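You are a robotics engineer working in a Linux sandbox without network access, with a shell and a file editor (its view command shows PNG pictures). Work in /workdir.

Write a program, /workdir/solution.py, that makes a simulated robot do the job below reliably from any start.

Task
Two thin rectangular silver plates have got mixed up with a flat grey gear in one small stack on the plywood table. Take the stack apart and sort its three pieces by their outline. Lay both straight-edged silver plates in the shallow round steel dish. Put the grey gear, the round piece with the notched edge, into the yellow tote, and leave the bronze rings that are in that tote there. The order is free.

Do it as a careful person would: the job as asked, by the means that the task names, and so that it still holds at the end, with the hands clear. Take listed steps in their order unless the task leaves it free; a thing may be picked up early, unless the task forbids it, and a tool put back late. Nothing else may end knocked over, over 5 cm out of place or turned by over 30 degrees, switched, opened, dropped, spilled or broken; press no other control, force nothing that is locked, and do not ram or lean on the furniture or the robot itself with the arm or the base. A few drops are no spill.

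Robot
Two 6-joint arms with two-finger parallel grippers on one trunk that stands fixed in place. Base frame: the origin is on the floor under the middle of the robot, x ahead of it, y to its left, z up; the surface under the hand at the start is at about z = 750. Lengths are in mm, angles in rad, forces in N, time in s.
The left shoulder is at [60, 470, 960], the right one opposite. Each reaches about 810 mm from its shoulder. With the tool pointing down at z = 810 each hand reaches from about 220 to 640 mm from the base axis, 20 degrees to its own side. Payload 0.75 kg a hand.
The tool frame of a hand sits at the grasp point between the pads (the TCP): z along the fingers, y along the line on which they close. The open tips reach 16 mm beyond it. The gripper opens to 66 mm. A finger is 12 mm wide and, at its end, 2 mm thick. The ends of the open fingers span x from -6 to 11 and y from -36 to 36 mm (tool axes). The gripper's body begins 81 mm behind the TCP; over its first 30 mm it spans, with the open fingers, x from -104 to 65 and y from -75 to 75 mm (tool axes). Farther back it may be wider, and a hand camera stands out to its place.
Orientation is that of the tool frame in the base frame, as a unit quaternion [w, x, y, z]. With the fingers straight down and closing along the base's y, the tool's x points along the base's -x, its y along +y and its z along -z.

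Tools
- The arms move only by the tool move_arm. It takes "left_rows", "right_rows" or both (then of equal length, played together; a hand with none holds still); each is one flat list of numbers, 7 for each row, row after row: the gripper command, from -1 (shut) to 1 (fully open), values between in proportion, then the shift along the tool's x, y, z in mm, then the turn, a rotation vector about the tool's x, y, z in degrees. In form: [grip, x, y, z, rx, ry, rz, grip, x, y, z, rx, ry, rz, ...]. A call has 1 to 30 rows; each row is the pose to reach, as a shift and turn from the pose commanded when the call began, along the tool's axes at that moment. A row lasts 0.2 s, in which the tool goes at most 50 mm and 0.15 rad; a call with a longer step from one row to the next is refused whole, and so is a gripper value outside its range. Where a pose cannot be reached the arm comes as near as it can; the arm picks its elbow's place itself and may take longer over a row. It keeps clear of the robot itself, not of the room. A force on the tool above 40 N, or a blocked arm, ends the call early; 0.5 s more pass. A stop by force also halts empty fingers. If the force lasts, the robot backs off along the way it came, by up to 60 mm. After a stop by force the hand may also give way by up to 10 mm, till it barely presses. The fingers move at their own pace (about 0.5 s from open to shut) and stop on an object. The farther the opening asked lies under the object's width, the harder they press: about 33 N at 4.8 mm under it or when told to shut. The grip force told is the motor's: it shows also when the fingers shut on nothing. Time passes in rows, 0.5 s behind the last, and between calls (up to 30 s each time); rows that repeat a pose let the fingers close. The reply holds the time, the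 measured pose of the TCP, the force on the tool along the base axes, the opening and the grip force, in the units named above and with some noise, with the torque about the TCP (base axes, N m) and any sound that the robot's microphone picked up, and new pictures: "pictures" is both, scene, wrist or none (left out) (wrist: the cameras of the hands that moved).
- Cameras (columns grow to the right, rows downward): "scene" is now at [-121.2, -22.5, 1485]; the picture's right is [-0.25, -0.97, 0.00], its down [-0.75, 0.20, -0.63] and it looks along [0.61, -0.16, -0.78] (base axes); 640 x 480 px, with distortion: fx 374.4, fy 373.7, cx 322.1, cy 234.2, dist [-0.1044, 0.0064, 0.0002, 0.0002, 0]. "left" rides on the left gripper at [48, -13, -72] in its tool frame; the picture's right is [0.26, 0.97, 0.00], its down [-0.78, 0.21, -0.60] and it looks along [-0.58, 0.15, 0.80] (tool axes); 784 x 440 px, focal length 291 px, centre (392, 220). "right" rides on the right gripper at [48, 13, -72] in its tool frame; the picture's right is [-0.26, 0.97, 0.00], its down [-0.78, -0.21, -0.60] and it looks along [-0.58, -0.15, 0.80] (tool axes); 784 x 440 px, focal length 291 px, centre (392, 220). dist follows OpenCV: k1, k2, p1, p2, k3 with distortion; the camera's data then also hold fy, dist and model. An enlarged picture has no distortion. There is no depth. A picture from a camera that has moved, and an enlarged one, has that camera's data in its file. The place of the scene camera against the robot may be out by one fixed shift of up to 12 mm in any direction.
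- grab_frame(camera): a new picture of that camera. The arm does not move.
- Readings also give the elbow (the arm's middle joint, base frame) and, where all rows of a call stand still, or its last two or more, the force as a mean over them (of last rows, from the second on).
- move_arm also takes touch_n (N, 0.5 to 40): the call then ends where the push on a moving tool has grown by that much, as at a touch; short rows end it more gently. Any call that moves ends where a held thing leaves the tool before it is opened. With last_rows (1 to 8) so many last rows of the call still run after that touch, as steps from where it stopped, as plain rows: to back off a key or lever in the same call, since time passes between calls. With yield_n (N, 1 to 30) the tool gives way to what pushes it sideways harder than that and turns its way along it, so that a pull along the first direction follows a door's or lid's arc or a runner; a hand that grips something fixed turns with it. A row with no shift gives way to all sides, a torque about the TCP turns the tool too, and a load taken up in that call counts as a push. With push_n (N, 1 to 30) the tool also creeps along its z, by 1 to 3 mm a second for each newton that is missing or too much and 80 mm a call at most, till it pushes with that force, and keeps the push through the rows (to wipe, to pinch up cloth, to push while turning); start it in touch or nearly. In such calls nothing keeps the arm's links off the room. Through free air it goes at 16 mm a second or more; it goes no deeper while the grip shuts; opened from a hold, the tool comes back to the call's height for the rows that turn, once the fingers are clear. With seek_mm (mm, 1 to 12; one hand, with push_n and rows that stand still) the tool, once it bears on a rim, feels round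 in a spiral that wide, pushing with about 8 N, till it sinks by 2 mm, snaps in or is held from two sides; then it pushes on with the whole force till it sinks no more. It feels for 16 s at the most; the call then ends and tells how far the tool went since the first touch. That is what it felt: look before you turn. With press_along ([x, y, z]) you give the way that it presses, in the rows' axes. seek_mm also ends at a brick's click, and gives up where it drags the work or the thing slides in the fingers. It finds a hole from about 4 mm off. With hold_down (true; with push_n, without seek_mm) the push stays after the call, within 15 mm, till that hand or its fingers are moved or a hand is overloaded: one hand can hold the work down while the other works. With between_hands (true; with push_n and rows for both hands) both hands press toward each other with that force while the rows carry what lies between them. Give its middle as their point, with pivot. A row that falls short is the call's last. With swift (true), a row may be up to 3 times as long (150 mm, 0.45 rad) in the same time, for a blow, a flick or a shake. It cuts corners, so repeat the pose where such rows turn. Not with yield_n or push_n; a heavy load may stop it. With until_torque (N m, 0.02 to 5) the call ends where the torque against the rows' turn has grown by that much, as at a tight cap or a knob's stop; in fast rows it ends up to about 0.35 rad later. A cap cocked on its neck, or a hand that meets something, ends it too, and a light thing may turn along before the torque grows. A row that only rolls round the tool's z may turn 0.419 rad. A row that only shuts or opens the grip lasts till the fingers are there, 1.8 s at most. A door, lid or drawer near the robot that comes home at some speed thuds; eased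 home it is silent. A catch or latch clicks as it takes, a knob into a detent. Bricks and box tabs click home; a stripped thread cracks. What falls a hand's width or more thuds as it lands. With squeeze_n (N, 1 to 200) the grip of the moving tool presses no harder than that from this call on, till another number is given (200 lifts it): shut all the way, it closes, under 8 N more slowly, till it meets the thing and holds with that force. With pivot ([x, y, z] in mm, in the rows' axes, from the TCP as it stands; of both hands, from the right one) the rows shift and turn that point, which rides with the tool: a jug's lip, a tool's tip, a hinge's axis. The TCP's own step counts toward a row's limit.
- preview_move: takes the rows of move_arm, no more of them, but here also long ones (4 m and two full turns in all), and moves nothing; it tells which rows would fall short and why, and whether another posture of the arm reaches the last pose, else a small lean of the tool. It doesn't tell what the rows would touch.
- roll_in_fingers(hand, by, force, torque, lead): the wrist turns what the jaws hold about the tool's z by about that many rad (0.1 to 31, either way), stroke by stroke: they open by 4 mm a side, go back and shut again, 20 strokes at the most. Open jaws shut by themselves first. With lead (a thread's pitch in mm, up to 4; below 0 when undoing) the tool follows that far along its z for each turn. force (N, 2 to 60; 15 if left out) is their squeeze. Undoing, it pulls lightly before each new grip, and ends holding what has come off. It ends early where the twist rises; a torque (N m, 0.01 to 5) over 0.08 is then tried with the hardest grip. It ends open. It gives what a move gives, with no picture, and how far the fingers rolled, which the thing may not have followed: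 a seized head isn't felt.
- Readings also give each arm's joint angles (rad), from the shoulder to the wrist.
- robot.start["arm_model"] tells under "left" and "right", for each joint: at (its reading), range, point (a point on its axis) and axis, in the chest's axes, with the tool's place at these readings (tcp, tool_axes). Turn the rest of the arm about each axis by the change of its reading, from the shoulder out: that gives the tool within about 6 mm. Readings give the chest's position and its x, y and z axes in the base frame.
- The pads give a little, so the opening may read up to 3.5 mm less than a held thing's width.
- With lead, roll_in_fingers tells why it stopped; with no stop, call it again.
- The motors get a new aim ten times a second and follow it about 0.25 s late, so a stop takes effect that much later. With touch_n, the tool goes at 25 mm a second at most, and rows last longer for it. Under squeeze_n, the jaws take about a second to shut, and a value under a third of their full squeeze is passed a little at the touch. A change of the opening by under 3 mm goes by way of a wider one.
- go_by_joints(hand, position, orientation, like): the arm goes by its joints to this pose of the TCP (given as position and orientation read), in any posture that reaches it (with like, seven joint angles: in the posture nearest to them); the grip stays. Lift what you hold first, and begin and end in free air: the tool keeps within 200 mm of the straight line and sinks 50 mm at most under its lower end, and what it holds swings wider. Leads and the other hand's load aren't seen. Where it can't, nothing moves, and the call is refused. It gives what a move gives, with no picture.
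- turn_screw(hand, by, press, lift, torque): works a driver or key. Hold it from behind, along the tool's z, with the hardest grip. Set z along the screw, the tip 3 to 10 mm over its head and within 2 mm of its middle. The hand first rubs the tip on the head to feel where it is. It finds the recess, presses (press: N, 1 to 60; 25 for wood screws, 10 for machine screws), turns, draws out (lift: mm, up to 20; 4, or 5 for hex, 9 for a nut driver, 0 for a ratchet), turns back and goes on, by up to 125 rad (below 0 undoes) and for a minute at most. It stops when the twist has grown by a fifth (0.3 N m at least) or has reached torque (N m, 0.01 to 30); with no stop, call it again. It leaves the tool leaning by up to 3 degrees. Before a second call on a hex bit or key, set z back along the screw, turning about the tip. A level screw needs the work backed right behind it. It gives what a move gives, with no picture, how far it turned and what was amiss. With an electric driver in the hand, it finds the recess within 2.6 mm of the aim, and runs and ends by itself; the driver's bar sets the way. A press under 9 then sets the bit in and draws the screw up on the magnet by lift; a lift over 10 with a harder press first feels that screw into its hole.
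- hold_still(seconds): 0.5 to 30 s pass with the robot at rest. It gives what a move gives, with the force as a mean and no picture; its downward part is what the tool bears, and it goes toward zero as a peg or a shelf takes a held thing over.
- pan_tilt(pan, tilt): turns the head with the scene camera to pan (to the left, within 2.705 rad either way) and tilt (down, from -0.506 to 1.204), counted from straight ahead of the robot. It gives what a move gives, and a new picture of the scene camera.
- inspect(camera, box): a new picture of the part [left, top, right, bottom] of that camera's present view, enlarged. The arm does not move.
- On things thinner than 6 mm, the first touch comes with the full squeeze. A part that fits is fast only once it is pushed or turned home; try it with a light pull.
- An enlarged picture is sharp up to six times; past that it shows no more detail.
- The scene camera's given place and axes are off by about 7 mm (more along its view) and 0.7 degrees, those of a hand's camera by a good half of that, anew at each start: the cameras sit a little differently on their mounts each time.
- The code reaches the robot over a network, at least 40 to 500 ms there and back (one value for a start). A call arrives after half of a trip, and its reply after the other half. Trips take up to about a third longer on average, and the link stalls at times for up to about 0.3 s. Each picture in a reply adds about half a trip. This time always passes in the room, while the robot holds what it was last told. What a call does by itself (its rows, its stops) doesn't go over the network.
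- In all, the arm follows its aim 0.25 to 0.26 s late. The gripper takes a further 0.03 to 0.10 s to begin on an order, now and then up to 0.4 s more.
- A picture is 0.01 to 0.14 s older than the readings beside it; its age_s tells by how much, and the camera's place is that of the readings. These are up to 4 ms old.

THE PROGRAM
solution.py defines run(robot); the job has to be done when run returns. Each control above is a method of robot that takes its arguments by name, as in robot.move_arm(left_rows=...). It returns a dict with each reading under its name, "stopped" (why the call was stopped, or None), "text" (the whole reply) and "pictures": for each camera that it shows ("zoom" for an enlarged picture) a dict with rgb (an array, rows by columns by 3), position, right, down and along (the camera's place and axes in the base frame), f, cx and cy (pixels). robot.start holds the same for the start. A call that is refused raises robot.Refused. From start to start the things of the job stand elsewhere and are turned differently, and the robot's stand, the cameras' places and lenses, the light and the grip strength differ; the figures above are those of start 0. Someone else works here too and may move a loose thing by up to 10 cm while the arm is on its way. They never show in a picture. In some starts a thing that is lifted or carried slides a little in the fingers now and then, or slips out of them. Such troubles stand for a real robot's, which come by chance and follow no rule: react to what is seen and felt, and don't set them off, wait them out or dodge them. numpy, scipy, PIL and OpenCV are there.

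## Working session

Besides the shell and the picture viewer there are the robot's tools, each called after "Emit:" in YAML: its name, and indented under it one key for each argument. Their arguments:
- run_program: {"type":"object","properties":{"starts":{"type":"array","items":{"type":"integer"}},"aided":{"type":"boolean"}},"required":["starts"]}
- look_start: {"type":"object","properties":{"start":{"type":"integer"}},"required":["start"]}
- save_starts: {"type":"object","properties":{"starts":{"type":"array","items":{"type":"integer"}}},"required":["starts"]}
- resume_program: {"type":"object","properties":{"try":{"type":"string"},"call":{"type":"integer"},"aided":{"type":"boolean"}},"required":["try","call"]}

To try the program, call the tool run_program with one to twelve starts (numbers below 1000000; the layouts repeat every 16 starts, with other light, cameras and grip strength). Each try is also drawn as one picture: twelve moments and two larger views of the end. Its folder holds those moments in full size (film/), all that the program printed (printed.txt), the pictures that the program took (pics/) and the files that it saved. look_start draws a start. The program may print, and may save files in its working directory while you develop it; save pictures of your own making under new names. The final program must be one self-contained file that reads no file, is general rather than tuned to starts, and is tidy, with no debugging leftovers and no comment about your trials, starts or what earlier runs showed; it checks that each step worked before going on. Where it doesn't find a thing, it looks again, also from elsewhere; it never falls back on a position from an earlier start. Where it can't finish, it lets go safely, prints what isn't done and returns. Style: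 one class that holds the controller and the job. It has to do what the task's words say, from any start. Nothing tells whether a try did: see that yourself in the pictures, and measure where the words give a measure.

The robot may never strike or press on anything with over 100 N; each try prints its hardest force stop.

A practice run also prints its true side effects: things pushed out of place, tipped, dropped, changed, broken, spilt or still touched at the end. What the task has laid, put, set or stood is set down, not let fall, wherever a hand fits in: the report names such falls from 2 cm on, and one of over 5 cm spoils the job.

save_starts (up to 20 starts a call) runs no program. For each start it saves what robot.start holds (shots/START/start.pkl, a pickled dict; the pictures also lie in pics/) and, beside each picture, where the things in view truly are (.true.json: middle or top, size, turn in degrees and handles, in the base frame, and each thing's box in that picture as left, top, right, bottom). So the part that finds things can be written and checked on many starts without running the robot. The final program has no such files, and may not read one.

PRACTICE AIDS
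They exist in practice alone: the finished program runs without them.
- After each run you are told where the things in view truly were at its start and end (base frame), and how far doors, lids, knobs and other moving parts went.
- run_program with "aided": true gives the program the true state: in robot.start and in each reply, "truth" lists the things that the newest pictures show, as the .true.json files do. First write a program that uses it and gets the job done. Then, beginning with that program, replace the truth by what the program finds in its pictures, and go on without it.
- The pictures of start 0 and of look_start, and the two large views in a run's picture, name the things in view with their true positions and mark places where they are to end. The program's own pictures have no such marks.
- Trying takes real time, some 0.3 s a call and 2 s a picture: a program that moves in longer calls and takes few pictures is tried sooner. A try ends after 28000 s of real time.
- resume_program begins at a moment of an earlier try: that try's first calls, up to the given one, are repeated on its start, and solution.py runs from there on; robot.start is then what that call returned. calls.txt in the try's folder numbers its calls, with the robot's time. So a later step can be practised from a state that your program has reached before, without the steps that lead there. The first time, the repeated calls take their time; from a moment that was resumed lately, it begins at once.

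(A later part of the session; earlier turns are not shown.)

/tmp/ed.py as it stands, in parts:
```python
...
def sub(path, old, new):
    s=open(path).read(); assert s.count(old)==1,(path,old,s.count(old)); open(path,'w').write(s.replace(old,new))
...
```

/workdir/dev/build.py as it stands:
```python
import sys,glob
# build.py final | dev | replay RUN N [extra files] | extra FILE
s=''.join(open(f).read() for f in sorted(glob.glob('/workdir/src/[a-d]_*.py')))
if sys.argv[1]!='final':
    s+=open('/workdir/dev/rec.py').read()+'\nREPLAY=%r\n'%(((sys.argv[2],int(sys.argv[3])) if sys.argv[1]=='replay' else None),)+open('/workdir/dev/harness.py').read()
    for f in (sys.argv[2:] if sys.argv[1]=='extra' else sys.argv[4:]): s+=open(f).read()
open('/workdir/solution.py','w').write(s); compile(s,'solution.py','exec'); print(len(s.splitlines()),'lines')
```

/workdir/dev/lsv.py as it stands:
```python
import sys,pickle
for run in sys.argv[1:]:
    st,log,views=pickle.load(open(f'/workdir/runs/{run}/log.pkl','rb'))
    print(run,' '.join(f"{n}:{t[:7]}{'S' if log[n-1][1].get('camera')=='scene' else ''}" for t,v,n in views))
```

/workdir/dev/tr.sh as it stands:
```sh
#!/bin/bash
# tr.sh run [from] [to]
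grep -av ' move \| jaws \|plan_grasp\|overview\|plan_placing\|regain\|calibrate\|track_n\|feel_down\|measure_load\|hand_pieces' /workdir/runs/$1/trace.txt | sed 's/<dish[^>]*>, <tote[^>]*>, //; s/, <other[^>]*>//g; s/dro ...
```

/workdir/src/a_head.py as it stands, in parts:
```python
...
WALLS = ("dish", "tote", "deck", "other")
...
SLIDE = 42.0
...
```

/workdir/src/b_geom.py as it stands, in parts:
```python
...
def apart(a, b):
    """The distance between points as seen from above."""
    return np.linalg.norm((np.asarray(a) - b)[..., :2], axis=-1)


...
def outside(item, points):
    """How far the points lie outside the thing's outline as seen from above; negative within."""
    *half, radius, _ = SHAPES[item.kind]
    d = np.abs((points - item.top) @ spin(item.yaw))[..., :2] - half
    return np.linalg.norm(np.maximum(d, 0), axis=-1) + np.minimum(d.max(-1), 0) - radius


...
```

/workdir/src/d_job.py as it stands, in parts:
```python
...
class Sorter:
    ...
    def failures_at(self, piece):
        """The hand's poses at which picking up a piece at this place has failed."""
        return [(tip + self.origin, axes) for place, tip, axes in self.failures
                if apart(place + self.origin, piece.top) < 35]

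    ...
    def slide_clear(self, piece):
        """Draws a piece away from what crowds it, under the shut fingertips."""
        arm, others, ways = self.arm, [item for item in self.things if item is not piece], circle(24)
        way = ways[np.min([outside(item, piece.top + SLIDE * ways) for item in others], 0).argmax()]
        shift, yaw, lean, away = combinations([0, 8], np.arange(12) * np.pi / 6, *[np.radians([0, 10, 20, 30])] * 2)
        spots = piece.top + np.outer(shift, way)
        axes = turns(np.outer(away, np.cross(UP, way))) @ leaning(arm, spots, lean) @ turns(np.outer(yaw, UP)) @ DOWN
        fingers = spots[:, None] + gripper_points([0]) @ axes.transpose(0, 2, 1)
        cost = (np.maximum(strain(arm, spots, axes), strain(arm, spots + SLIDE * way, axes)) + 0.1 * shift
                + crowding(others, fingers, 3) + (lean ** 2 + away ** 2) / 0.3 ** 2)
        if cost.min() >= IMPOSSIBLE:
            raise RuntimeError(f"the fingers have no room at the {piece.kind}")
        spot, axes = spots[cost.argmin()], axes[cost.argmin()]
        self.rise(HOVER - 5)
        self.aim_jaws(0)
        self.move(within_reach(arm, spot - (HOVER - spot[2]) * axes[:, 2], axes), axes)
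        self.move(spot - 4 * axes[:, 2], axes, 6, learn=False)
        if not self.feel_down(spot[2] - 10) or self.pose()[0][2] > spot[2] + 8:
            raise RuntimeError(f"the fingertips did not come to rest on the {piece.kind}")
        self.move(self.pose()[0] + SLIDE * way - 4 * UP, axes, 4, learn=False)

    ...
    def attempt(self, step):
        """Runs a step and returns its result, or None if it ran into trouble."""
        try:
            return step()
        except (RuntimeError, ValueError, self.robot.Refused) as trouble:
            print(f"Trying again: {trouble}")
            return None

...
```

```bash
cd /workdir; echo == 3; grep -a 'survey\|plan_grasp\|slide_clear\|sight_piece\|plan_placing\|feel_down\|Trying' runs/026_start3/trace.txt | sed 's/<dish[^>]*>, <tote[^>]*>, //; s/, <other[^>]*>//g; s/droop.* all.*//; s/plan_grasp \[\([a-z]*\), <[^>]*>\]/pg \1/; s/sight_piece \[<[^>]*>, /sight /; s/  */ /g' | cut -c1-200 | awk '$1+0>50 && $1+0<170 || $1+0>470 && $1+0<700' | grep -av 'pg right' | head -90
```

```text
== 3
 60.9 #38 survey [] -> None [<gear [282.3 47.5 764. ] y0 t0 s0.69>, <plate [275.3 48.2 764. ] y3 t0 s0.57>, <plate [305.8 127.6 764. ] y158 t0 s1.00>] rings 6 laid [0, 0]
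 60.9 #38 pg left -> <plan c5.8 [282.7 137. 755.8] y-22 t15 opening=45.00 pitch=0.26 room=1.63> 
 60.9 #38 pg left -> <plan c5.7 [292.9 139.8 755.8] y-22 t15 opening=45.00 pitch=0.26 room=1.63> 
 71.5 #40 sight True] -> <plate [321.9 131.2 753.7] y157 t0 s1.00> 
 71.5 #41 pg left -> <plan c14.2 [345. 121.5 748.9] y157 t20 opening=52.00 pitch=0.35 room=-1.85> 
 85.9 #45 feel_down [743.7] -> True tip [322.1 132.9 754.1] F [-0.7, 2.8, 13.0]
 89.6 #46 slide_clear [<plate [321.9 131.2 753.7] y157 t0 s1.00>] -> None 
 100.9 #55 survey [] -> None [<plate [267.8 127.8 764. ] y158 t0 s1.00>, <gear [282.3 47.5 764. ] y0 t0 s0.73>, <plate [275.3 46.7 764. ] y-0 t0 s0.72>] rings 6 laid [0, 0]
 100.9 #55 pg left -> <plan c0.7 [244.6 137.2 754.5] y-22 t0 opening=52.00 pitch=0.00 room=7.50> 
 100.9 #55 pg left -> <plan c0.6 [254.4 138.9 754.5] y-22 t0 opening=52.00 pitch=0.00 room=7.50> 
 111.6 #57 sight True] -> <plate [283.4 133.4 752.6] y158 t0 s1.00> 
 111.6 #58 pg left -> <plan c5.5 [260.2 142.8 746.5] y-22 t5 opening=52.00 pitch=0.09 room=0.55> 
 125.1 #62 feel_down [742.6] -> True tip [284.8 135.1 754.3] F [1.5, -1.5, 14.1]
 129.3 #63 slide_clear [<plate [283.4 133.4 752.6] y158 t0 s1.00>] -> None 
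 140.1 #72 survey [] -> None [<plate [243. 152.7 764. ] y159 t0 s1.00>, <plate [275.3 46.7 764. ] y-0 t0 s0.73>, <gear [282.3 47.5 764. ] y0 t0 s0.71>] rings 6 laid [0, 0]
 140.1 #72 pg left -> <plan c2.5 [231.8 157. 754.9] y-21 t5 opening=52.00 pitch=-0.09 room=5.31> 
 140.1 #72 pg left -> <plan c2.5 [241.1 160.6 754.9] y-21 t5 opening=52.00 pitch=-0.09 room=5.31> 
 150.9 #74 sight True] -> <plate [258.1 159.4 752.8] y159 t0 s0.99> 
 150.9 #75 pg left -> <plan c4.3 [234.8 168.4 747.2] y-21 t10 opening=52.00 pitch=-0.17 room=2.78> 
 164.6 #80 feel_down [742.8] -> True tip [258.2 158.7 754.3] F [-1.3, 1.2, 13.4]
 168.6 #81 slide_clear [<plate [258.1 159.4 752.8] y159 t0 s0.99>] -> None 
 478.7 #224 plan_placing [<tote [560.6 -16.5 800. ] y-29 t0 s1.22>] -> <plan c2.8 [550.1 -36.6 760.4] y61 t29 room=3.28> 
 485.6 #226 plan_placing [<tote [567.8 -12.3 800. ] y-33 t0 s1.22>] -> <plan c2.3 [554.3 -35.5 760.4] y57 t29 room=4.63> 
 491.6 #228 feel_down [745.4] -> True tip [556.6 -35.4 766.2] F [-14.5, -12.6, 5.5]
 508.7 #240 survey [] -> None [<gear [547.7 -39.2 762. ] y0 t0 s0.83>, <plate [270. 96.5 764. ] y159 t0 s1.00>] rings 6 laid [0, 1]
 508.7 #240 pg left -> <plan c0.4 [246.8 105.7 754.5] y-21 t0 opening=52.00 pitch=0.00 room=11.63> 
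 508.7 #240 pg left -> <plan c0.4 [256.1 109.3 754.5] y-21 t0 opening=52.00 pitch=0.00 room=11.63> 
 518.5 #242 sight True] -> <plate [285.9 100.8 752.3] y158 t0 s1.00> 
 518.5 #242 pg left -> <plan c1.7 [262.7 110. 745.8] y-22 t0 opening=52.00 pitch=0.00 room=10.25> 
 522.5 #244 sight False] -> <plate [286.3 100.3 752.5] y158 t0 s1.00> 
 522.5 #244 pg left -> <plan c1.5 [263.1 109.5 746. ] y-22 t0 opening=52.00 pitch=0.00 room=10.20> 
 525.2 #246 sight False] -> <plate [286.4 100.2 753. ] y158 t0 s1.00> 
 525.2 #246 pg left -> <plan c1.4 [263.2 109.5 746.5] y-22 t0 opening=52.00 pitch=0.00 room=10.13> 
 535.2 #251 plan_placing [<dish [355.1 231.6 792. ] y1 t0 s0.86>] -> <plan c4.0 [322.7 229.7 764.9] y-37 t1 room=6.08> 
 542.4 #255 plan_placing [<dish [354.8 233.3 792. ] y2 t0 s0.86>] -> <plan c1.3 [322.2 231.2 765.8] y-37 t1 room=6.16> 
 547.2 #257 plan_placing [<dish [355.2 233.1 792. ] y5 t0 s0.86>] -> <plan c1.3 [322.7 231.1 765.8] y-37 t1 room=6.12> 
 551.9 #259 feel_down [750.8] -> True tip [326.7 229.7 776.9] F [-2.2, 4.2, 26.9]
 567.0 #270 survey [] -> None [<plate [353.3 223.4 771.5] y147 t0 s0.79>, <gear [547.7 -39.2 762. ] y0 t0 s0.82>] rings 6 laid [1, 1]
 575.7 #272 pg left -> <plan c6.9 [337.8 193.9 757.3] y-121 t27 opening=52.00 pitch=-0.09 room=2.65> 
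 575.7 #272 pg left -> <plan c6.9 [337.8 193.9 757.3] y-121 t27 opening=52.00 pitch=-0.09 room=2.65> 
 583.7 #274 sight True] -> <plate [322.2 190.9 784.7] y57 t15 s0.68> 
 583.7 #275 pg left -> <plan c3.9 [327.1 198.8 773.2] y-123 t25 opening=52.00 pitch=0.17 room=8.61> 
 588.2 #277 sight False] -> <plate [323.9 190.8 784.7] y57 t18 s0.62> 
 588.2 #277 pg left -> <plan c3.1 [328.5 198.1 772.4] y-123 t23 opening=52.00 pitch=0.09 room=7.26> 
 591.4 #279 sight False] -> <plate [324.5 190.1 784.9] y56 t19 s0.62> 
 591.4 #279 pg left -> <plan c2.9 [329. 197.3 772.5] y-124 t24 opening=52.00 pitch=0.09 room=7.03> 
 600.2 #283 plan_placing [<dish [349.6 235.3 792. ] y-1 t0 s0.87>] -> <plan c13.9 [344.6 255.9 763.9] y-95 t5 room=-3.76> 
 607.1 #287 plan_placing [<dish [351.1 232.8 792. ] y1 t0 s0.87>] -> <plan c11.7 [345.6 254.6 763.7] y-93 t2 room=-4.96> 
 611.9 #289 plan_placing [<dish [352.3 232.2 792. ] y3 t0 s0.87>] -> <plan c11.6 [346.5 254.1 763.7] y-91 t2 room=-4.96> 
 618.4 #292 feel_down [748.7] -> True tip [347.5 253.1 768.3] F [0.6, -1.7, 13.5]
 635.8 #303 survey [] -> None [<plate [340.6 244. 771.5] y90 t0 s1.00>, <gear [547.7 -39.2 762. ] y0 t0 s0.82>] rings 6 laid [2, 1]
 657.2 #311 pg left -> <plan c2.5 [332.5 268.8 786.2] y-89 t11 opening=52.00 pitch=0.00 room=11.82> 
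 657.2 #311 pg left -> <plan c2.5 [332.5 268.8 786.2] y-89 t11 opening=52.00 pitch=0.00 room=11.82> 
 674.2 #320 survey [] -> None [<plate [340.6 244. 771.5] y90 t0 s1.00>, <gear [547.8 -39.2 762. ] y0 t0 s0.82>] rings 6 laid [2, 1]
 695.3 #328 pg left -> <plan c4.3 [321.5 215.3 800.7] y93 t16 opening=52.00 pitch=0.00 room=15.27> 
 695.3 #328 pg left -> <plan c4.3 [321.5 215.3 800.7] y93 t16 opening=52.00 pitch=0.00 room=15.27> 
```

```bash
cd /workdir; echo == 11; grep -a 'survey\|look_into' runs/026_start11/trace.txt | sed 's/, <tote.*//; s/  */ /g' | cut -c1-150
```

```text
== 11
 9.9 #10 survey [] -> None [<dish [401.3 173.2 792. ] y0 t0 s0.86>
 54.1 #38 survey [] -> None [<dish [401.3 173.2 792. ] y1 t0 s0.86>
 100.5 #67 survey [] -> None [<dish [401.3 173.2 792. ] y1 t0 s0.86>
 143.4 #96 survey [] -> None [<dish [401.3 173.1 792. ] y0 t0 s0.82>
 224.3 #129 look_into [<tote [ 418.2 -192.2 800. ] y-81 t0 s1.13>] -> 7.0 <tote [ 411.2 -192.5 800. ] y-80 t0 s1.13>[] rings 6
 230.0 #131 look_into [<tote [ 411.2 -192.5 800. ] y-80 t0 s1.13>] -> 0.0 <tote [ 411.2 -192.5 800. ] y-80 t0 s1.13>[] rings 6
 252.2 #148 survey [] -> None [<dish [401.2 173.1 792. ] y0 t0 s0.82>
 282.2 #164 look_into [<dish [456.4 214.1 792. ] y-9 t0 s0.82>] -> 19.9 <dish [444. 229.7 792. ] y-9 t0 s0.82>[] rings 6
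 285.4 #167 look_into [<dish [444. 229.7 792. ] y-9 t0 s0.82>] -> 2.0 <dish [442.4 228.5 792. ] y-10 t0 s0.82>[] rings 6
 288.7 #169 look_into [<dish [442.4 228.5 792. ] y-10 t0 s0.82>] -> 0.6 <dish [442.8 227.9 792. ] y-10 t0 s0.82>[] rings 6
 308.9 #185 survey [] -> None [<dish [451.8 232. 792. ] y0 t0 s0.79>
 337.2 #200 look_into [<dish [444.5 229. 792. ] y0 t0 s0.79>] -> 5.0 <dish [440.7 232.2 792. ] y-0 t0 s0.79>[<plate [416.3 222.8 771.5] y110 t0 s1.00>
 340.8 #202 look_into [<dish [440.7 232.2 792. ] y-0 t0 s0.79>] -> 1.6 <dish [442.2 231.8 792. ] y0 t0 s0.79>[<plate [417.9 222.2 771.5] y110 t0 s1.00
 361.1 #217 survey [] -> None [<dish [451.6 231.9 792. ] y-1 t0 s0.80>
```

```bash
cd /workdir; cat > /tmp/e2.py <<'E'
exec(open('/tmp/ed.py').read().split("sub(A,")[0])
sub(D, 'if apart(place + self.origin, piece.top) < 35]', 'if apart(place + self.origin, piece.top) < 24]')
sub(D, '''        way = ways[np.min([outside(item, piece.top + SLIDE * ways) for item in others], 0).argmax()]
''', '''        gaps = [outside(item, piece.top + SLIDE * ways) - 20 * (item.kind in WALLS) for item in others]
        way = ways[np.min(gaps, 0).argmax()]
''')
E
python3 /tmp/e2.py; cp -r src src_026; python3 dev/build.py dev
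```

```text
1425 lines
```

Emit:
run_program:
  starts: [136,137,138,139,140,141,142,143,144,145,146,147]

```text
start 136: the program ran to its end; ended at 175 s after 109 calls; force stops 0; side effects: none; picture: runs/027_start136/film.png
truly, at the start (base frame, mm): lot plate middle [290.0, 50.0, 769.0], turned 0.0 degrees; steel parts dish middle [415.0, 164.0, 771.0], turned 85.0 degrees; odd parts tote middle [565.0, -97.0, 775.0], turned -46.0 degrees; lot plate middle [290.0, 50.0, 752.0], turned 0.0 degrees; bronze bush middle [503.0, -116.0, 760.0], turned -26.0 degrees; bronze bush middle [541.0, -72.0, 760.0], turned -69.0 degrees; bronze bush middle [549.0, -160.0, 760.0], turned -60.0 degrees; bronze bush middle [589.0, -123.0, 760.0], turned -52.0 degrees; bronze bush middle [585.0, -35.0, 760.0], turned -23.0 degrees; coil bobbin middle [550.0, 280.0, 768.0], turned 0.0 degrees; bronze bush middle [626.0, -81.0, 760.0], turned -61.0 degrees
truly, at the end (base frame, mm): lot plate middle [409.0, 135.0, 766.0], turned -9.0 degrees; steel parts dish middle [415.0, 164.0, 771.0], turned 86.0 degrees; spur gear middle [540.0, -115.0, 760.0], turned 43.0 degrees; odd parts tote middle [565.0, -97.0, 775.0], turned -47.0 degrees; lot plate middle [419.0, 182.0, 766.0], turned -12.0 degrees; coil bobbin middle [550.0, 280.0, 768.0], turned 0.0 degrees
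Done: all three pieces are sorted.

start 137: the program ran to its end; ended at 202 s after 108 calls; force stops 0; side effects: none; picture: runs/027_start137/film.png
truly, at the start (base frame, mm): lot plate middle [290.0, 100.0, 769.0], turned 0.0 degrees; steel parts dish middle [574.0, 156.0, 771.0], turned -133.0 degrees; spur gear middle [290.0, 100.0, 761.0], turned 0.0 degrees; odd parts tote middle [446.0, -87.0, 775.0], turned 78.0 degrees; lot plate middle [290.0, 100.0, 752.0], turned 0.0 degrees; bronze bush middle [384.0, -105.0, 760.0], turned 102.0 degrees; bronze bush middle [399.0, -46.0, 760.0], turned 63.0 degrees; bronze bush middle [439.0, -121.0, 760.0], turned 55.0 degrees; coil bobbin middle [550.0, 330.0, 768.0], turned 0.0 degrees; bronze bush middle [454.0, -52.0, 760.0], turned 72.0 degrees; bronze bush middle [507.0, -64.0, 760.0], turned 65.0 degrees; bronze bush middle [497.0, -128.0, 760.0], turned 98.0 degrees
truly, at the end (base frame, mm): lot plate middle [580.0, 179.0, 766.0], turned -17.0 degrees; steel parts dish middle [574.0, 155.0, 771.0], turned -132.0 degrees; spur gear middle [426.0, -86.0, 760.0], turned -17.0 degrees; odd parts tote middle [446.0, -84.0, 775.0], turned 78.0 degrees; lot plate middle [566.0, 136.0, 766.0], turned -16.0 degrees; coil bobbin middle [550.0, 330.0, 768.0], turned 0.0 degrees
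Done: all three pieces are sorted.

start 138: the program ran to its end; ended at 196 s after 114 calls; force stops 0; side effects: none; picture: runs/027_start138/film.png
truly, at the start (base frame, mm): lot plate middle [340.0, -50.0, 769.0], turned 0.0 degrees; steel parts dish middle [351.0, 86.0, 771.0], turned 163.0 degrees; spur gear middle [340.0, -50.0, 761.0], turned 0.0 degrees; odd parts tote middle [482.0, -248.0, 775.0], turned -124.0 degrees; lot plate middle [340.0, -50.0, 752.0], turned 0.0 degrees; bronze bush middle [417.0, -247.0, 760.0], turned -137.0 degrees; bronze bush middle [462.0, -277.0, 760.0], turned -129.0 degrees; bronze bush middle [450.0, -192.0, 760.0], turned -104.0 degrees; bronze bush middle [501.0, -219.0, 760.0], turned -147.0 degrees; bronze bush middle [511.0, -304.0, 760.0], turned -139.0 degrees; bronze bush middle [547.0, -254.0, 760.0], turned -100.0 degrees; coil bobbin middle [600.0, 180.0, 768.0], turned 0.0 degrees
truly, at the end (base frame, mm): lot plate middle [363.0, 71.0, 766.0], turned 44.0 degrees; steel parts dish middle [351.0, 86.0, 771.0], turned 163.0 degrees; spur gear middle [502.0, -259.0, 760.0], turned 53.0 degrees; odd parts tote middle [482.0, -248.0, 775.0], turned -124.0 degrees; lot plate middle [335.0, 96.0, 769.0], turned 50.0 degrees; bronze bush middle [417.0, -247.0, 760.0], turned -137.0 degrees; bronze bush middle [462.0, -277.0, 760.0], turned -129.0 degrees; bronze bush middle [511.0, -304.0, 760.0], turned -139.0 degrees; bronze bush middle [450.0, -192.0, 760.0], turned -104.0 degrees; bronze bush middle [501.0, -219.0, 760.0], turned -147.0 degrees
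Done: all three pieces are sorted.

start 139: the program ran to its end; ended at 277 s after 148 calls; force stops 0; side effects: none; picture: runs/027_start139/film.png
truly, at the start (base frame, mm): lot plate middle [290.0, 0.0, 769.0], turned 0.0 degrees; steel parts dish middle [393.0, 171.0, 771.0], turned 58.0 degrees; spur gear middle [290.0, 0.0, 761.0], turned 0.0 degrees; odd parts tote middle [402.0, -192.0, 775.0], turned 98.0 degrees; lot plate middle [290.0, 0.0, 752.0], turned 0.0 degrees; bronze bush middle [344.0, -169.0, 760.0], turned 83.0 degrees; bronze bush middle [349.0, -230.0, 760.0], turned 121.0 degrees; bronze bush middle [398.0, -157.0, 760.0], turned 92.0 degrees; bronze bush middle [407.0, -226.0, 760.0], turned 75.0 degrees; bronze bush middle [452.0, -150.0, 760.0], turned 84.0 degrees; bronze bush middle [463.0, -213.0, 760.0], turned 118.0 degrees; coil bobbin middle [550.0, 230.0, 768.0], turned 0.0 degrees
truly, at the end (base frame, mm): lot plate middle [381.0, 148.0, 766.0], turned -28.0 degrees; steel parts dish middle [393.0, 171.0, 771.0], turned 58.0 degrees; spur gear middle [427.0, -191.0, 760.0], turned 18.0 degrees; odd parts tote middle [403.0, -196.0, 775.0], turned 97.0 degrees; lot plate middle [401.0, 190.0, 766.0], turned -21.0 degrees; bronze bush middle [350.0, -232.0, 760.0], turned 121.0 degrees; bronze bush middle [407.0, -228.0, 760.0], turned 74.0 degrees; bronze bush middle [344.0, -172.0, 760.0], turned 82.0 degrees; bronze bush middle [464.0, -215.0, 760.0], turned 117.0 degrees; bronze bush middle [398.0, -158.0, 760.0], turned 92.0 degrees; bronze bush middle [453.0, -153.0, 760.0], turned 84.0 degrees
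Done: all three pieces are sorted.

start 140: the program ran to its end; ended at 246 s after 134 calls; force stops 0; side effects: none; picture: runs/027_start140/film.png
truly, at the start (base frame, mm): lot plate middle [340.0, 50.0, 769.0], turned 0.0 degrees; steel parts dish middle [516.0, 142.0, 771.0], turned 82.0 degrees; spur gear middle [340.0, 50.0, 761.0], turned 0.0 degrees; odd parts tote middle [452.0, -123.0, 775.0], turned -17.0 degrees; lot plate middle [340.0, 50.0, 752.0], turned 0.0 degrees; bronze bush middle [419.0, -113.0, 760.0], turned -40.0 degrees; bronze bush middle [407.0, -170.0, 760.0], turned 3.0 degrees; bronze bush middle [439.0, -59.0, 760.0], turned 7.0 degrees; bronze bush middle [486.0, -133.0, 760.0], turned -23.0 degrees; bronze bush middle [470.0, -186.0, 760.0], turned -30.0 degrees; bronze bush middle [497.0, -79.0, 760.0], turned -32.0 degrees; coil bobbin middle [600.0, 280.0, 768.0], turned 0.0 degrees
truly, at the end (base frame, mm): lot plate middle [493.0, 138.0, 766.0], turned 106.0 degrees; steel parts dish middle [515.0, 142.0, 771.0], turned 83.0 degrees; spur gear middle [458.0, -95.0, 760.0], turned -14.0 degrees; odd parts tote middle [452.0, -125.0, 775.0], turned -17.0 degrees; lot plate middle [535.0, 147.0, 766.0], turned -74.0 degrees; bronze bush middle [407.0, -172.0, 760.0], turned 3.0 degrees; bronze bush middle [470.0, -187.0, 760.0], turned -30.0 degrees
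Done: all three pieces are sorted.

start 141: the program ran to its end; ended at 216 s after 124 calls; force stops 0; side effects: none; picture: runs/027_start141/film.png
truly, at the start (base frame, mm): lot plate middle [290.0, -50.0, 769.0], turned 0.0 degrees; steel parts dish middle [371.0, 108.0, 771.0], turned 90.0 degrees; spur gear middle [290.0, -50.0, 761.0], turned 0.0 degrees; odd parts tote middle [519.0, -139.0, 775.0], turned 110.0 degrees; lot plate middle [290.0, -50.0, 752.0], turned 0.0 degrees; bronze bush middle [457.0, -129.0, 760.0], turned 95.0 degrees; bronze bush middle [476.0, -187.0, 760.0], turned 134.0 degrees; bronze bush middle [507.0, -106.0, 760.0], turned 104.0 degrees; bronze bush middle [531.0, -172.0, 760.0], turned 87.0 degrees; coil bobbin middle [550.0, 180.0, 768.0], turned 0.0 degrees; bronze bush middle [559.0, -87.0, 760.0], turned 97.0 degrees; bronze bush middle [584.0, -147.0, 760.0], turned 130.0 degrees
truly, at the end (base frame, mm): lot plate middle [363.0, 86.0, 766.0], turned -16.0 degrees; steel parts dish middle [371.0, 108.0, 771.0], turned 90.0 degrees; spur gear middle [492.0, -149.0, 760.0], turned 28.0 degrees; odd parts tote middle [519.0, -139.0, 775.0], turned 110.0 degrees; lot plate middle [376.0, 130.0, 766.0], turned -19.0 degrees; bronze bush middle [476.0, -187.0, 760.0], turned 134.0 degrees
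Done: all three pieces are sorted.

start 142: the program ran to its end; ended at 295 s after 180 calls; force stops 0; side effects: none; picture: runs/027_start142/film.png
truly, at the start (base frame, mm): lot plate middle [290.0, 0.0, 769.0], turned 0.0 degrees; steel parts dish middle [357.0, 205.0, 771.0], turned -4.0 degrees; spur gear middle [290.0, 0.0, 761.0], turned 0.0 degrees; odd parts tote middle [453.0, -145.0, 775.0], turned -110.0 degrees; lot plate middle [290.0, 0.0, 752.0], turned 0.0 degrees; bronze bush middle [389.0, -159.0, 760.0], turned -123.0 degrees; bronze bush middle [409.0, -98.0, 760.0], turned -90.0 degrees; coil bobbin middle [550.0, 230.0, 768.0], turned 0.0 degrees; bronze bush middle [441.0, -178.0, 760.0], turned -116.0 degrees; bronze bush middle [465.0, -112.0, 760.0], turned -133.0 degrees; bronze bush middle [494.0, -193.0, 760.0], turned -125.0 degrees; bronze bush middle [517.0, -136.0, 760.0], turned -87.0 degrees
truly, at the end (base frame, mm): lot plate middle [391.0, 233.0, 766.0], turned -14.0 degrees; steel parts dish middle [397.0, 260.0, 771.0], turned -4.0 degrees; spur gear middle [477.0, -149.0, 760.0], turned 47.0 degrees; odd parts tote middle [454.0, -145.0, 775.0], turned -110.0 degrees; lot plate middle [403.0, 278.0, 766.0], turned -25.0 degrees; bronze bush middle [390.0, -159.0, 760.0], turned -123.0 degrees; bronze bush middle [441.0, -178.0, 760.0], turned -116.0 degrees
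Done: all three pieces are sorted.

start 143: the program ran to its end; ended at 193 s after 107 calls; force stops 0; side effects: none; picture: runs/027_start143/film.png
truly, at the start (base frame, mm): lot plate middle [340.0, 50.0, 769.0], turned 0.0 degrees; steel parts dish middle [474.0, 257.0, 771.0], turned -78.0 degrees; spur gear middle [340.0, 50.0, 761.0], turned 0.0 degrees; odd parts tote middle [589.0, -147.0, 775.0], turned -84.0 degrees; lot plate middle [340.0, 50.0, 752.0], turned 0.0 degrees; bronze bush middle [528.0, -124.0, 760.0], turned -64.0 degrees; bronze bush middle [538.0, -187.0, 760.0], turned -98.0 degrees; bronze bush middle [586.0, -112.0, 760.0], turned -107.0 degrees; bronze bush middle [592.0, -182.0, 760.0], turned -90.0 degrees; bronze bush middle [643.0, -111.0, 760.0], turned -61.0 degrees; bronze bush middle [647.0, -172.0, 760.0], turned -99.0 degrees
truly, at the end (base frame, mm): lot plate middle [469.0, 232.0, 766.0], turned -12.0 degrees; steel parts dish middle [474.0, 256.0, 771.0], turned -78.0 degrees; spur gear middle [565.0, -147.0, 760.0], turned 5.0 degrees; odd parts tote middle [589.0, -147.0, 775.0], turned -85.0 degrees; lot plate middle [478.0, 278.0, 766.0], turned -11.0 degrees
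Done: all three pieces are sorted.

start 144: the program ran to its end; ended at 230 s after 104 calls; force stops 0; side effects: none; picture: runs/027_start144/film.png
truly, at the start (base frame, mm): lot plate middle [290.0, -50.0, 769.0], turned 0.0 degrees; steel parts dish middle [430.0, 30.0, 771.0], turned 0.0 degrees; spur gear middle [290.0, -50.0, 761.0], turned 0.0 degrees; odd parts tote middle [498.0, -182.0, 775.0], turned -147.0 degrees; lot plate middle [290.0, -50.0, 752.0], turned 0.0 degrees; coil bobbin middle [550.0, 180.0, 768.0], turned 0.0 degrees; bronze bush middle [438.0, -156.0, 760.0], turned -160.0 degrees; bronze bush middle [468.0, -201.0, 760.0], turned -152.0 degrees; bronze bush middle [490.0, -117.0, 760.0], turned -127.0 degrees; bronze bush middle [503.0, -245.0, 760.0], turned -162.0 degrees; bronze bush middle [527.0, -163.0, 760.0], turned -170.0 degrees; bronze bush middle [555.0, -213.0, 760.0], turned -123.0 degrees
truly, at the end (base frame, mm): lot plate middle [434.0, 52.0, 766.0], turned -14.0 degrees; steel parts dish middle [430.0, 30.0, 771.0], turned 0.0 degrees; spur gear middle [511.0, -203.0, 760.0], turned 22.0 degrees; odd parts tote middle [498.0, -182.0, 775.0], turned -147.0 degrees; lot plate middle [424.0, 6.0, 766.0], turned -16.0 degrees; bronze bush middle [503.0, -245.0, 760.0], turned -162.0 degrees; bronze bush middle [468.0, -201.0, 760.0], turned -152.0 degrees; bronze bush middle [438.0, -155.0, 760.0], turned -160.0 degrees
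Done: all three pieces are sorted.

start 145: the program ran to its end; ended at 210 s after 128 calls; force stops 0; side effects: none; picture: runs/027_start145/film.png
truly, at the start (base frame, mm): lot plate middle [290.0, 50.0, 769.0], turned 0.0 degrees; steel parts dish middle [407.0, 230.0, 771.0], turned 22.0 degrees; spur gear middle [290.0, 50.0, 761.0], turned 0.0 degrees; odd parts tote middle [430.0, -169.0, 775.0], turned 13.0 degrees; lot plate middle [290.0, 50.0, 752.0], turned 0.0 degrees; coil bobbin middle [550.0, 280.0, 768.0], turned 0.0 degrees; bronze bush middle [388.0, -120.0, 760.0], turned 36.0 degrees; bronze bush middle [396.0, -177.0, 760.0], turned -10.0 degrees; bronze bush middle [448.0, -109.0, 760.0], turned -2.0 degrees; bronze bush middle [465.0, -161.0, 760.0], turned 7.0 degrees; bronze bush middle [414.0, -232.0, 760.0], turned 33.0 degrees; bronze bush middle [476.0, -215.0, 760.0], turned 0.0 degrees
truly, at the end (base frame, mm): lot plate middle [401.0, 207.0, 766.0], turned -12.0 degrees; steel parts dish middle [407.0, 230.0, 771.0], turned 23.0 degrees; spur gear middle [426.0, -143.0, 760.0], turned 15.0 degrees; odd parts tote middle [430.0, -165.0, 775.0], turned 13.0 degrees; lot plate middle [410.0, 252.0, 766.0], turned -11.0 degrees; bronze bush middle [414.0, -228.0, 760.0], turned 33.0 degrees; bronze bush middle [396.0, -173.0, 760.0], turned -10.0 degrees; bronze bush middle [476.0, -212.0, 760.0], turned -1.0 degrees; coil bobbin middle [550.0, 280.0, 768.0], turned 0.0 degrees; bronze bush middle [387.0, -117.0, 760.0], turned 36.0 degrees
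Done: all three pieces are sorted.

start 146: the program ran to its end; ended at 307 s after 165 calls; force stops 0; side effects: none; picture: runs/027_start146/film.png
truly, at the start (base frame, mm): lot plate middle [340.0, 50.0, 769.0], turned 0.0 degrees; steel parts dish middle [448.0, 232.0, 771.0], turned 58.0 degrees; spur gear middle [340.0, 50.0, 761.0], turned 0.0 degrees; odd parts tote middle [576.0, -73.0, 775.0], turned 114.0 degrees; lot plate middle [340.0, 50.0, 752.0], turned 0.0 degrees; bronze bush middle [513.0, -67.0, 760.0], turned 99.0 degrees; bronze bush middle [536.0, -124.0, 760.0], turned 137.0 degrees; bronze bush middle [562.0, -41.0, 760.0], turned 108.0 degrees; bronze bush middle [590.0, -105.0, 760.0], turned 91.0 degrees; bronze bush middle [612.0, -19.0, 760.0], turned 101.0 degrees; bronze bush middle [641.0, -76.0, 760.0], turned 134.0 degrees; coil bobbin middle [600.0, 280.0, 768.0], turned 0.0 degrees
truly, at the end (base frame, mm): lot plate middle [444.0, 208.0, 766.0], turned -15.0 degrees; steel parts dish middle [448.0, 231.0, 771.0], turned 58.0 degrees; spur gear middle [552.0, -79.0, 760.0], turned 27.0 degrees; odd parts tote middle [576.0, -73.0, 775.0], turned 114.0 degrees; lot plate middle [456.0, 252.0, 766.0], turned -16.0 degrees
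Done: all three pieces are sorted.

start 147: the program ran to its end; ended at 183 s after 106 calls; force stops 0; side effects: none; picture: runs/027_start147/film.png
truly, at the start (base frame, mm): lot plate middle [290.0, 50.0, 769.0], turned 0.0 degrees; steel parts dish middle [353.0, 234.0, 771.0], turned -40.0 degrees; spur gear middle [290.0, 50.0, 761.0], turned 0.0 degrees; odd parts tote middle [560.0, -20.0, 775.0], turned 144.0 degrees; lot plate middle [290.0, 50.0, 752.0], turned 0.0 degrees; bronze bush middle [503.0, -47.0, 760.0], turned 129.0 degrees; bronze bush middle [551.0, -84.0, 760.0], turned 168.0 degrees; bronze bush middle [531.0, 1.0, 760.0], turned 139.0 degrees; coil bobbin middle [550.0, 280.0, 768.0], turned 0.0 degrees; bronze bush middle [588.0, -40.0, 760.0], turned 121.0 degrees; bronze bush middle [563.0, 45.0, 760.0], turned 131.0 degrees; bronze bush middle [618.0, 10.0, 760.0], turned 164.0 degrees
truly, at the end (base frame, mm): lot plate middle [350.0, 209.0, 766.0], turned -10.0 degrees; steel parts dish middle [353.0, 234.0, 771.0], turned -39.0 degrees; spur gear middle [551.0, -37.0, 760.0], turned 56.0 degrees; odd parts tote middle [560.0, -20.0, 775.0], turned 144.0 degrees; lot plate middle [359.0, 254.0, 766.0], turned -11.0 degrees; coil bobbin middle [550.0, 280.0, 768.0], turned 0.0 degrees
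Done: all three pieces are sorted.
```

```bash
cd /workdir; for r in 136 137 138 139 140 141 142 143 144 145 146 147; do echo == $r $(W=120 dev/tr.sh 027_start$r | grep -a -i 'Trying\|slide_clear\|search\|put_on' | sed 's/Trying again: //' | tr '\n' ';'); done; echo; grep -a 'survey\|look_into\|Trying' runs/027_start142/trace.txt | sed 's/, <tote.*//; s/  */ /g' | cut -c1-130;  echo; grep -a 'plan_placing\|measure_load\|feel_down\|look_into\| move ' runs/027_start138/trace.txt | tail -19 | sed 's/  */ /g' | cut -c1-190
```

```text
== 136
== 137
== 138
== 139 the plate is not where it was; 166.1 #95 search [[plate]] -> None ;the plate is not where it was; 218.1 #116 search [[plate]] -> None ;
== 140 the plate is not where it was;the plate is not where it was;
== 141 the plate slipped out of the fingers;
== 142 the plate slipped out of the fingers;the gear slipped out of the fingers;the plate slipped out of the fingers;
== 143
== 144
== 145 the plate slipped out of the fingers;
== 146 the plate slipped out of the fingers;the plate slipped out of the fingers;
== 147

 9.6 #10 survey [] -> None [<dish [356.6 218.2 792. ] y-1 t0 s0.88>
Trying again: the plate slipped out of the fingers
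 48.0 #34 survey [] -> None [<dish [397.5 273.3 792. ] y-2 t0 s0.73>
Trying again: the gear slipped out of the fingers
 85.0 #56 survey [] -> None [<dish [397.5 273.3 792. ] y-4 t0 s0.73>
 121.1 #72 look_into [<tote [ 460.5 -145.5 800. ] y70 t0 s1.05>] -> 5.8 <tote [ 455.7 -142.2 800. ] y65 t0 s1.05>[] rings 6
 127.0 #74 look_into [<tote [ 455.7 -142.2 800. ] y65 t0 s1.05>] -> 0.0 <tote [ 455.7 -142.2 800. ] y65 t0 s1.05>[] rings 6
 149.0 #91 survey [] -> None [<dish [397.5 273.4 792. ] y-0 t0 s0.73>
 178.0 #106 look_into [<dish [399.7 263.9 792. ] y-0 t0 s0.73>] -> 5.2 <dish [397.1 259.4 792. ] y-0 t0 s0.73>[] rings 6
 181.3 #108 look_into [<dish [397.1 259.4 792. ] y-0 t0 s0.73>] -> 1.1 <dish [397.2 260.5 792. ] y-0 t0 s0.73>[] rings 6
 199.4 #124 survey [] -> None [<dish [397.6 273.4 792. ] y-1 t0 s0.72>
Trying again: the plate slipped out of the fingers
 236.8 #146 survey [] -> None [<dish [397.6 273.4 792. ] y-1 t0 s0.72>
 267.7 #161 look_into [<dish [399. 265.1 792. ] y-1 t0 s0.72>] -> 6.4 <dish [400.2 258.8 792. ] y-3 t0 s0.72>[<plate [391.2 237.1 
 271.5 #163 look_into [<dish [400.2 258.8 792. ] y-3 t0 s0.72>] -> 1.4 <dish [400.2 260.2 792. ] y-3 t0 s0.72>[<plate [391.1 238.6
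 292.4 #180 survey [] -> None [<dish [397.6 273.6 792. ] y-4 t0 s0.72>

 148.0 #83 move [[312.5 -47.5 791.2], A, 8] -> None err [ 1.1 -3.4 -1. ] F [-8.4, 22.7, 3.1] o 52.0
 150.4 #85 move [[317.3 -48.6 769.3], A, 8] -> None err [ 0.2 2.2 -2.4] F [-2.9, 5.3, 4.1] o 52.0
 152.9 #87 move [[320.7 -48.6 749.9], A, 5] -> None err [ 0.3 -2.2 3.8] F [-5.2, 12.5, 5.8] o 52.0
 159.1 #90 move [[322.1 -52.8 784.6], A, 5] -> None err [-1.1 3.4 -7.2] F [0.5, 0.2, -9.4] o 35.3
 159.1 #91 measure_load [] -> None [-24.9 0.9 4.1] 10
 159.1 #91 plan_placing [<dish [360.6 84.4 792. ] y-0 t0 s0.87>] -> <plan c7.2 [325.2 84.2 773.5] y44 t5 room=2.58> 
 162.4 #92 move [[321. -49.5 818. ], A, 6] -> None err [ 0.1 0. -3.7] F [0.5, -1.2, -8.6] o 35.3
 166.5 #93 move [[325.2 84.2 818. ], A, 18] -> None err [ 1.5 -1.5 4.5] F [9.2, -16.8, -5.4] o 35.3
 166.5 #94 measure_load [] -> None [-25. 1. 4.5] 10
 166.5 #95 look_into [<dish [360.6 84.4 792. ] y-0 t0 s0.87>] -> 6.1 <dish [356.2 88.5 792. ] y1 t0 s0.87>[<plate [365.7 72.9 771.5] y45 t0 s1.00>] rings 6
 166.5 #95 plan_placing [<dish [356.2 88.5 792. ] y1 t0 s0.87>] -> <plan c4.6 [321.1 87.9 773.8] y45 t5 room=2.47> 
 170.5 #96 move [[321.1 87.9 795.8], A, 6] -> None err [ 0.9 -1.9 3.8] F [1.6, -3.0, 5.5] o 35.3
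 170.5 #97 look_into [<dish [356.2 88.5 792. ] y1 t0 s0.87>] -> 0.3 <dish [356.4 88.4 792. ] y2 t0 s0.87>[<plate [366.3 73.1 771.5] y47 t0 s1.00>] rings 6
 170.5 #97 plan_placing [<dish [356.4 88.4 792. ] y2 t0 s0.87>] -> <plan c4.4 [321.8 84.4 773.8] y47 t5 room=1.86> 
 173.8 #98 move [[321.8 84.4 776.8], A, 5] -> None err [ 0.7 -0.7 1. ] F [-5.6, 11.0, 4.8] o 35.3
 179.1 #103 feel_down [758.8] -> True tip [324.5 80.1 772.3] F [-2.9, 4.0, 10.2]
 183.1 #105 move [[323.2 80.2 781.4], A, 4] -> None err [ 0. 0.5 -0.1] F [1.6, -0.7, -9.4] o 43.2
 185.8 #106 move [[323.2 80.6 850. ], A, 10.0] -> None err [-0.6 0.6 0.2] F [1.1, 0.1, -8.7] o 43.2
 192.0 #109 move [[ 249.8 423.1 1034.9], A, 35] -> None err [-2.2 0.6 4.5] F [2.6, -3.0, -7.4] o 65.6
```

View /workdir/runs/027_start138/film.png

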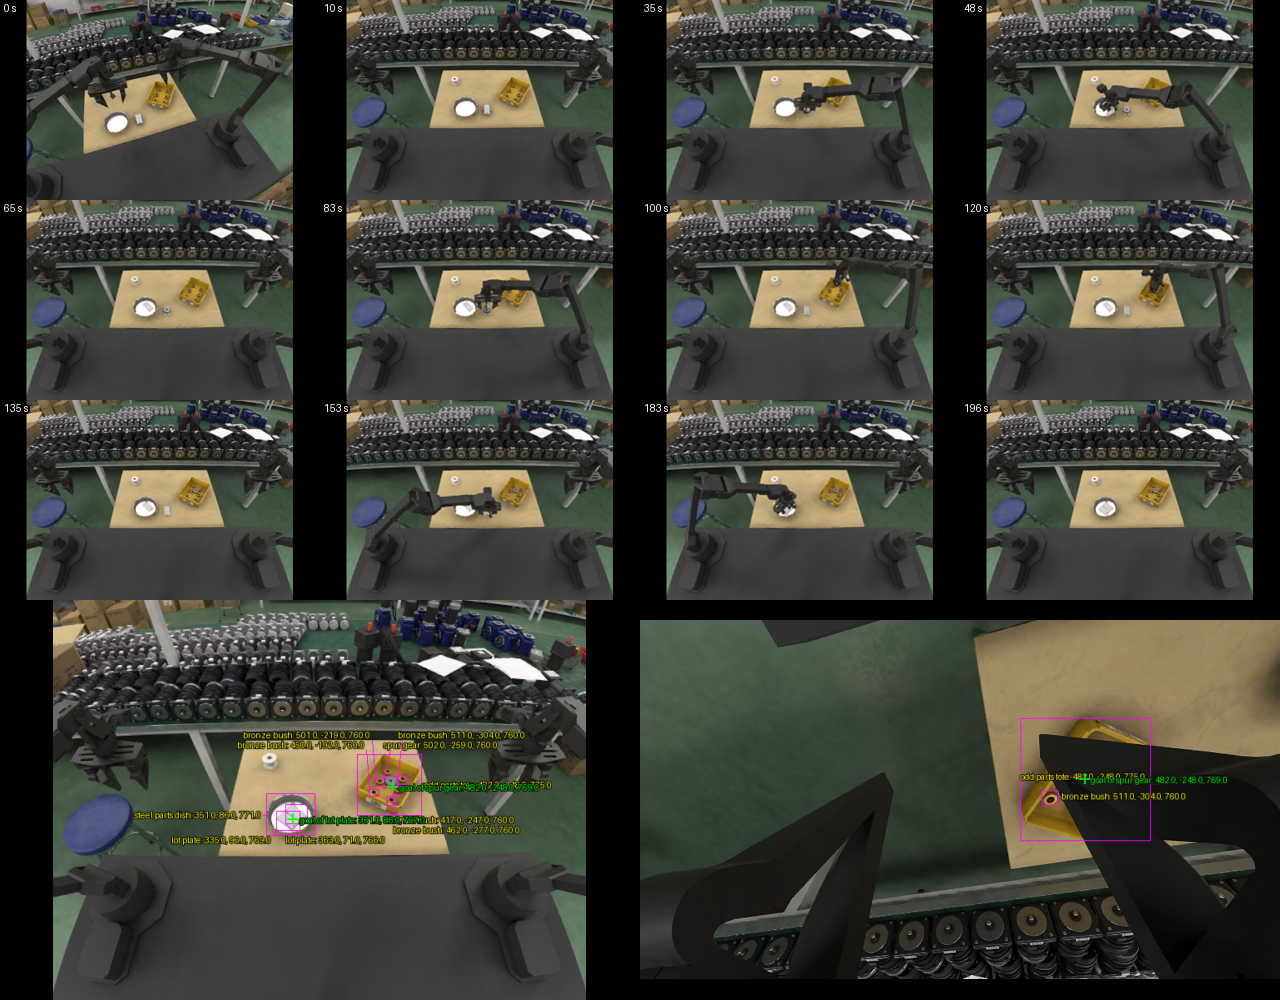

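```bash
cd /workdir; for r in 139 140; do echo == $r; grep -a 'survey\|hand_pieces\|Trying\|search\|plan_grasp' runs/027_start$r/trace.txt | sed 's/<dish[^>]*>, <tote[^>]*>, //; s/plan_grasp \[\([a-z]*\), <[^>]*>\]/pg \1/; s/, \[<[^>]*>\]\] ->/ ->/; s/  */ /g' | cut -c1-250 | awk -v r=$r '(r==139 && ($1+0>120 && $1+0<228 || $1=="Trying")) || (r==140 && ($1+0<75 || $1=="Trying"))'; done; python3 dev/lsv.py 027_start139 | cut -c500-1500
```

```text
== 139
 128.4 #74 hand_pieces [[ 429.5 -195.2 767.2], 20 -> [<gear [ 430.7 -196.5 765. ] y0 t0 s1.00>] 
 134.1 #81 survey [] -> None [<plate [388.8 143.7 771.5] y151 t0 s1.00>, <gear [ 440. -205.4 762. ] y0 t0 s1.00>, <plate [290.2 -14.5 764. ] y-0 t0 s1.00>, <other [574.5 228. 795. ] y0 t0 s1.00>] rings 6 laid [1, 1]
 134.1 #81 pg left -> <plan c0.5 [265.2 -14.5 754.5] y-0 t0 opening=52.00 pitch=0.00 room=21.50> 
 134.1 #81 pg right -> <plan c10.1 [315.2 -14.6 756.6] y180 t25 opening=52.00 pitch=0.44 room=29.70> 
 134.1 #81 pg left -> <plan c0.5 [260.6 -2.7 754.5] y-0 t0 opening=52.00 pitch=0.00 room=21.50> 
 143.7 #83 hand_pieces [[285.6 -2.8 764. ], 45 -> [<plate [288.3 -5. 754.4] y-6 t0 s1.00>] 
 143.7 #83 pg left -> <plan c2.2 [263.4 -2.3 747.9] y-6 t0 opening=52.00 pitch=0.00 room=14.86> 
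 147.4 #85 hand_pieces [[288.2 -4.8 754.4], 20 -> [] 
Trying again: the plate is not where it was
 157.0 #93 survey [] -> None [<plate [388.8 143.7 771.5] y151 t0 s1.00>, <gear [ 440. -205.4 762. ] y0 t0 s1.00>, <other [237. -58.5 795. ] y0 t0 s1.00>, <other [574.5 228. 795. ] y0 t0 s1.00>] rings 6 laid [1, 1]
 166.1 #95 hand_pieces [[232.4 -58.7 762. ], 85] -> [<plate [219.3 -55.7 747.1] y3 t5 s0.96>] 
 166.1 #95 search [[plate]] -> None 
 166.1 #95 pg left -> <plan c3.7 [206.8 -55.9 739.8] y3 t9 opening=52.00 pitch=-0.09 room=7.81> 
 166.1 #95 pg right -> <plan c10.4 [244. -54.1 741.8] y-177 t34 opening=52.00 pitch=0.52 room=13.11> 
 171.8 #96 pg left -> <plan c2.8 [204. -46. 739.8] y3 t9 opening=52.00 pitch=-0.09 room=7.81> 
 176.7 #98 hand_pieces [[216.5 -45.8 747.1], 45 -> [<plate [210.1 -46.4 756.7] y174 t2 s0.98>] 
 176.7 #98 pg left -> <plan c4.5 [236.9 -46.6 750.1] y174 t0 opening=52.00 pitch=0.00 room=17.07> 
 188.2 #101 hand_pieces [[212. -44. 756.6], 20 -> [<plate [209.2 -41. 754.9] y174 t3 s0.85>] 
 188.2 #101 pg left -> <plan c3.0 [233. -47.9 748.7] y174 t0 opening=52.00 pitch=0.00 room=15.73> 
 191.4 #103 hand_pieces [[208.1 -45.3 755.2], 20 -> [<plate [209.1 -45.2 755.2] y174 t0 s0.71>] 
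 191.4 #103 pg left -> <plan c2.8 [234. -47.9 748.7] y174 t0 opening=52.00 pitch=0.00 room=15.69> 
 193.9 #105 hand_pieces [[209.1 -45.4 755.2], 20 -> [] 
Trying again: the plate is not where it was
 209.2 #114 survey [] -> None [<plate [388.8 143.7 771.5] y151 t0 s1.00>, <gear [ 440.1 -205.5 762. ] y0 t0 s1.00>, <other [237. -58.5 795. ] y0 t0 s1.00>, <other [574.5 228. 795. ] y0 t0 s1.00>] rings 6 laid [1, 1]
 218.1 #116 hand_pieces [[232.4 -58.7 762. ], 85] -> [<plate [218.8 -56.2 748.4] y3 t4 s0.97>] 
 218.1 #116 search [[plate]] -> None 
 218.1 #116 pg left -> <plan c3.7 [206.5 -56.5 741.4] y3 t8 opening=52.00 pitch=-0.09 room=6.30> 
 218.1 #116 pg right -> <plan c10.9 [243.6 -54.8 743.4] y-177 t33 opening=52.00 pitch=0.52 room=12.85> 
 223.6 #117 pg left -> <plan c3.1 [203.5 -45.3 741.4] y3 t8 opening=52.00 pitch=-0.09 room=6.30> 
== 140
 10.1 #10 survey [] -> None [<plate [343.5 56.8 764. ] y-0 t0 s0.99>, <other [607.5 288. 795. ] y0 t0 s1.00>] rings 6 laid [0, 0]
 10.1 #10 pg left -> <plan c0.4 [318.5 56.8 754.5] y-0 t0 opening=52.00 pitch=0.00 room=30.00> 
 10.1 #10 pg right -> <plan c19.0 [318.5 56.8 757.4] y-0 t35 opening=52.00 pitch=0.61 room=19.50> 
 10.1 #10 pg left -> <plan c0.4 [318.5 56.8 754.5] y-0 t0 opening=52.00 pitch=0.00 room=30.00> 
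 19.5 #13 hand_pieces [[343.5 56.8 764. ], 45 -> [] 
Trying again: the plate is not where it was
 28.1 #21 survey [] -> None [<plate [343.5 56.8 764. ] y-0 t0 s0.98>, <other [607.5 288. 795. ] y0 t0 s1.00>] rings 6 laid [0, 0]
 28.1 #21 pg left -> <plan c2.0 [368.5 56.7 754.5] y180 t0 opening=52.00 pitch=0.00 room=16.64> 
 28.1 #21 pg right -> <plan c19.1 [318.5 56.8 757.4] y-0 t35 opening=52.00 pitch=0.61 room=19.51> 
 28.1 #21 pg left -> <plan c2.0 [368.5 56.7 754.5] y180 t0 opening=52.00 pitch=0.00 room=16.64> 
 42.9 #24 hand_pieces [[343.5 56.8 764. ], 45 -> [<plate [340.6 40.9 769. ] y-0 t3 s1.00>] 
 42.9 #24 pg left -> <plan c3.0 [362.6 41.3 760.7] y180 t0 opening=52.00 pitch=0.00 room=20.27> 
 46.3 #26 hand_pieces [[337.6 41.3 770.2], 20 -> [<plate [336. 40.4 770.9] y-0 t0 s1.00>] 
 46.3 #26 pg left -> <plan c2.1 [361.1 40.4 761.3] y180 t0 opening=52.00 pitch=0.00 room=20.47> 
 48.5 #28 hand_pieces [[336.1 40.6 770.8], 20 -> [<plate [335.8 40.4 770.9] y-0 t0 s0.98>] 
 48.5 #28 pg left -> <plan c2.0 [360.9 40.2 761.3] y180 t0 opening=52.00 pitch=0.00 room=20.57> 
Trying again: the plate is not where it was
:hand_pi 98:hand_pi 101:hand_pi 103:hand_pi 105:hand_pi 110:overvieS 111:surveyS 112:surveyS 113:surveyS 114:surveyS 116:hand_pi 119:hand_pi 121:hand_pi 123:hand_pi 128:measure 131:measure 132:look_in 134:look_in 142:hand_pi 145:overvieS 146:surveyS 147:surveyS 148:surveyS
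```

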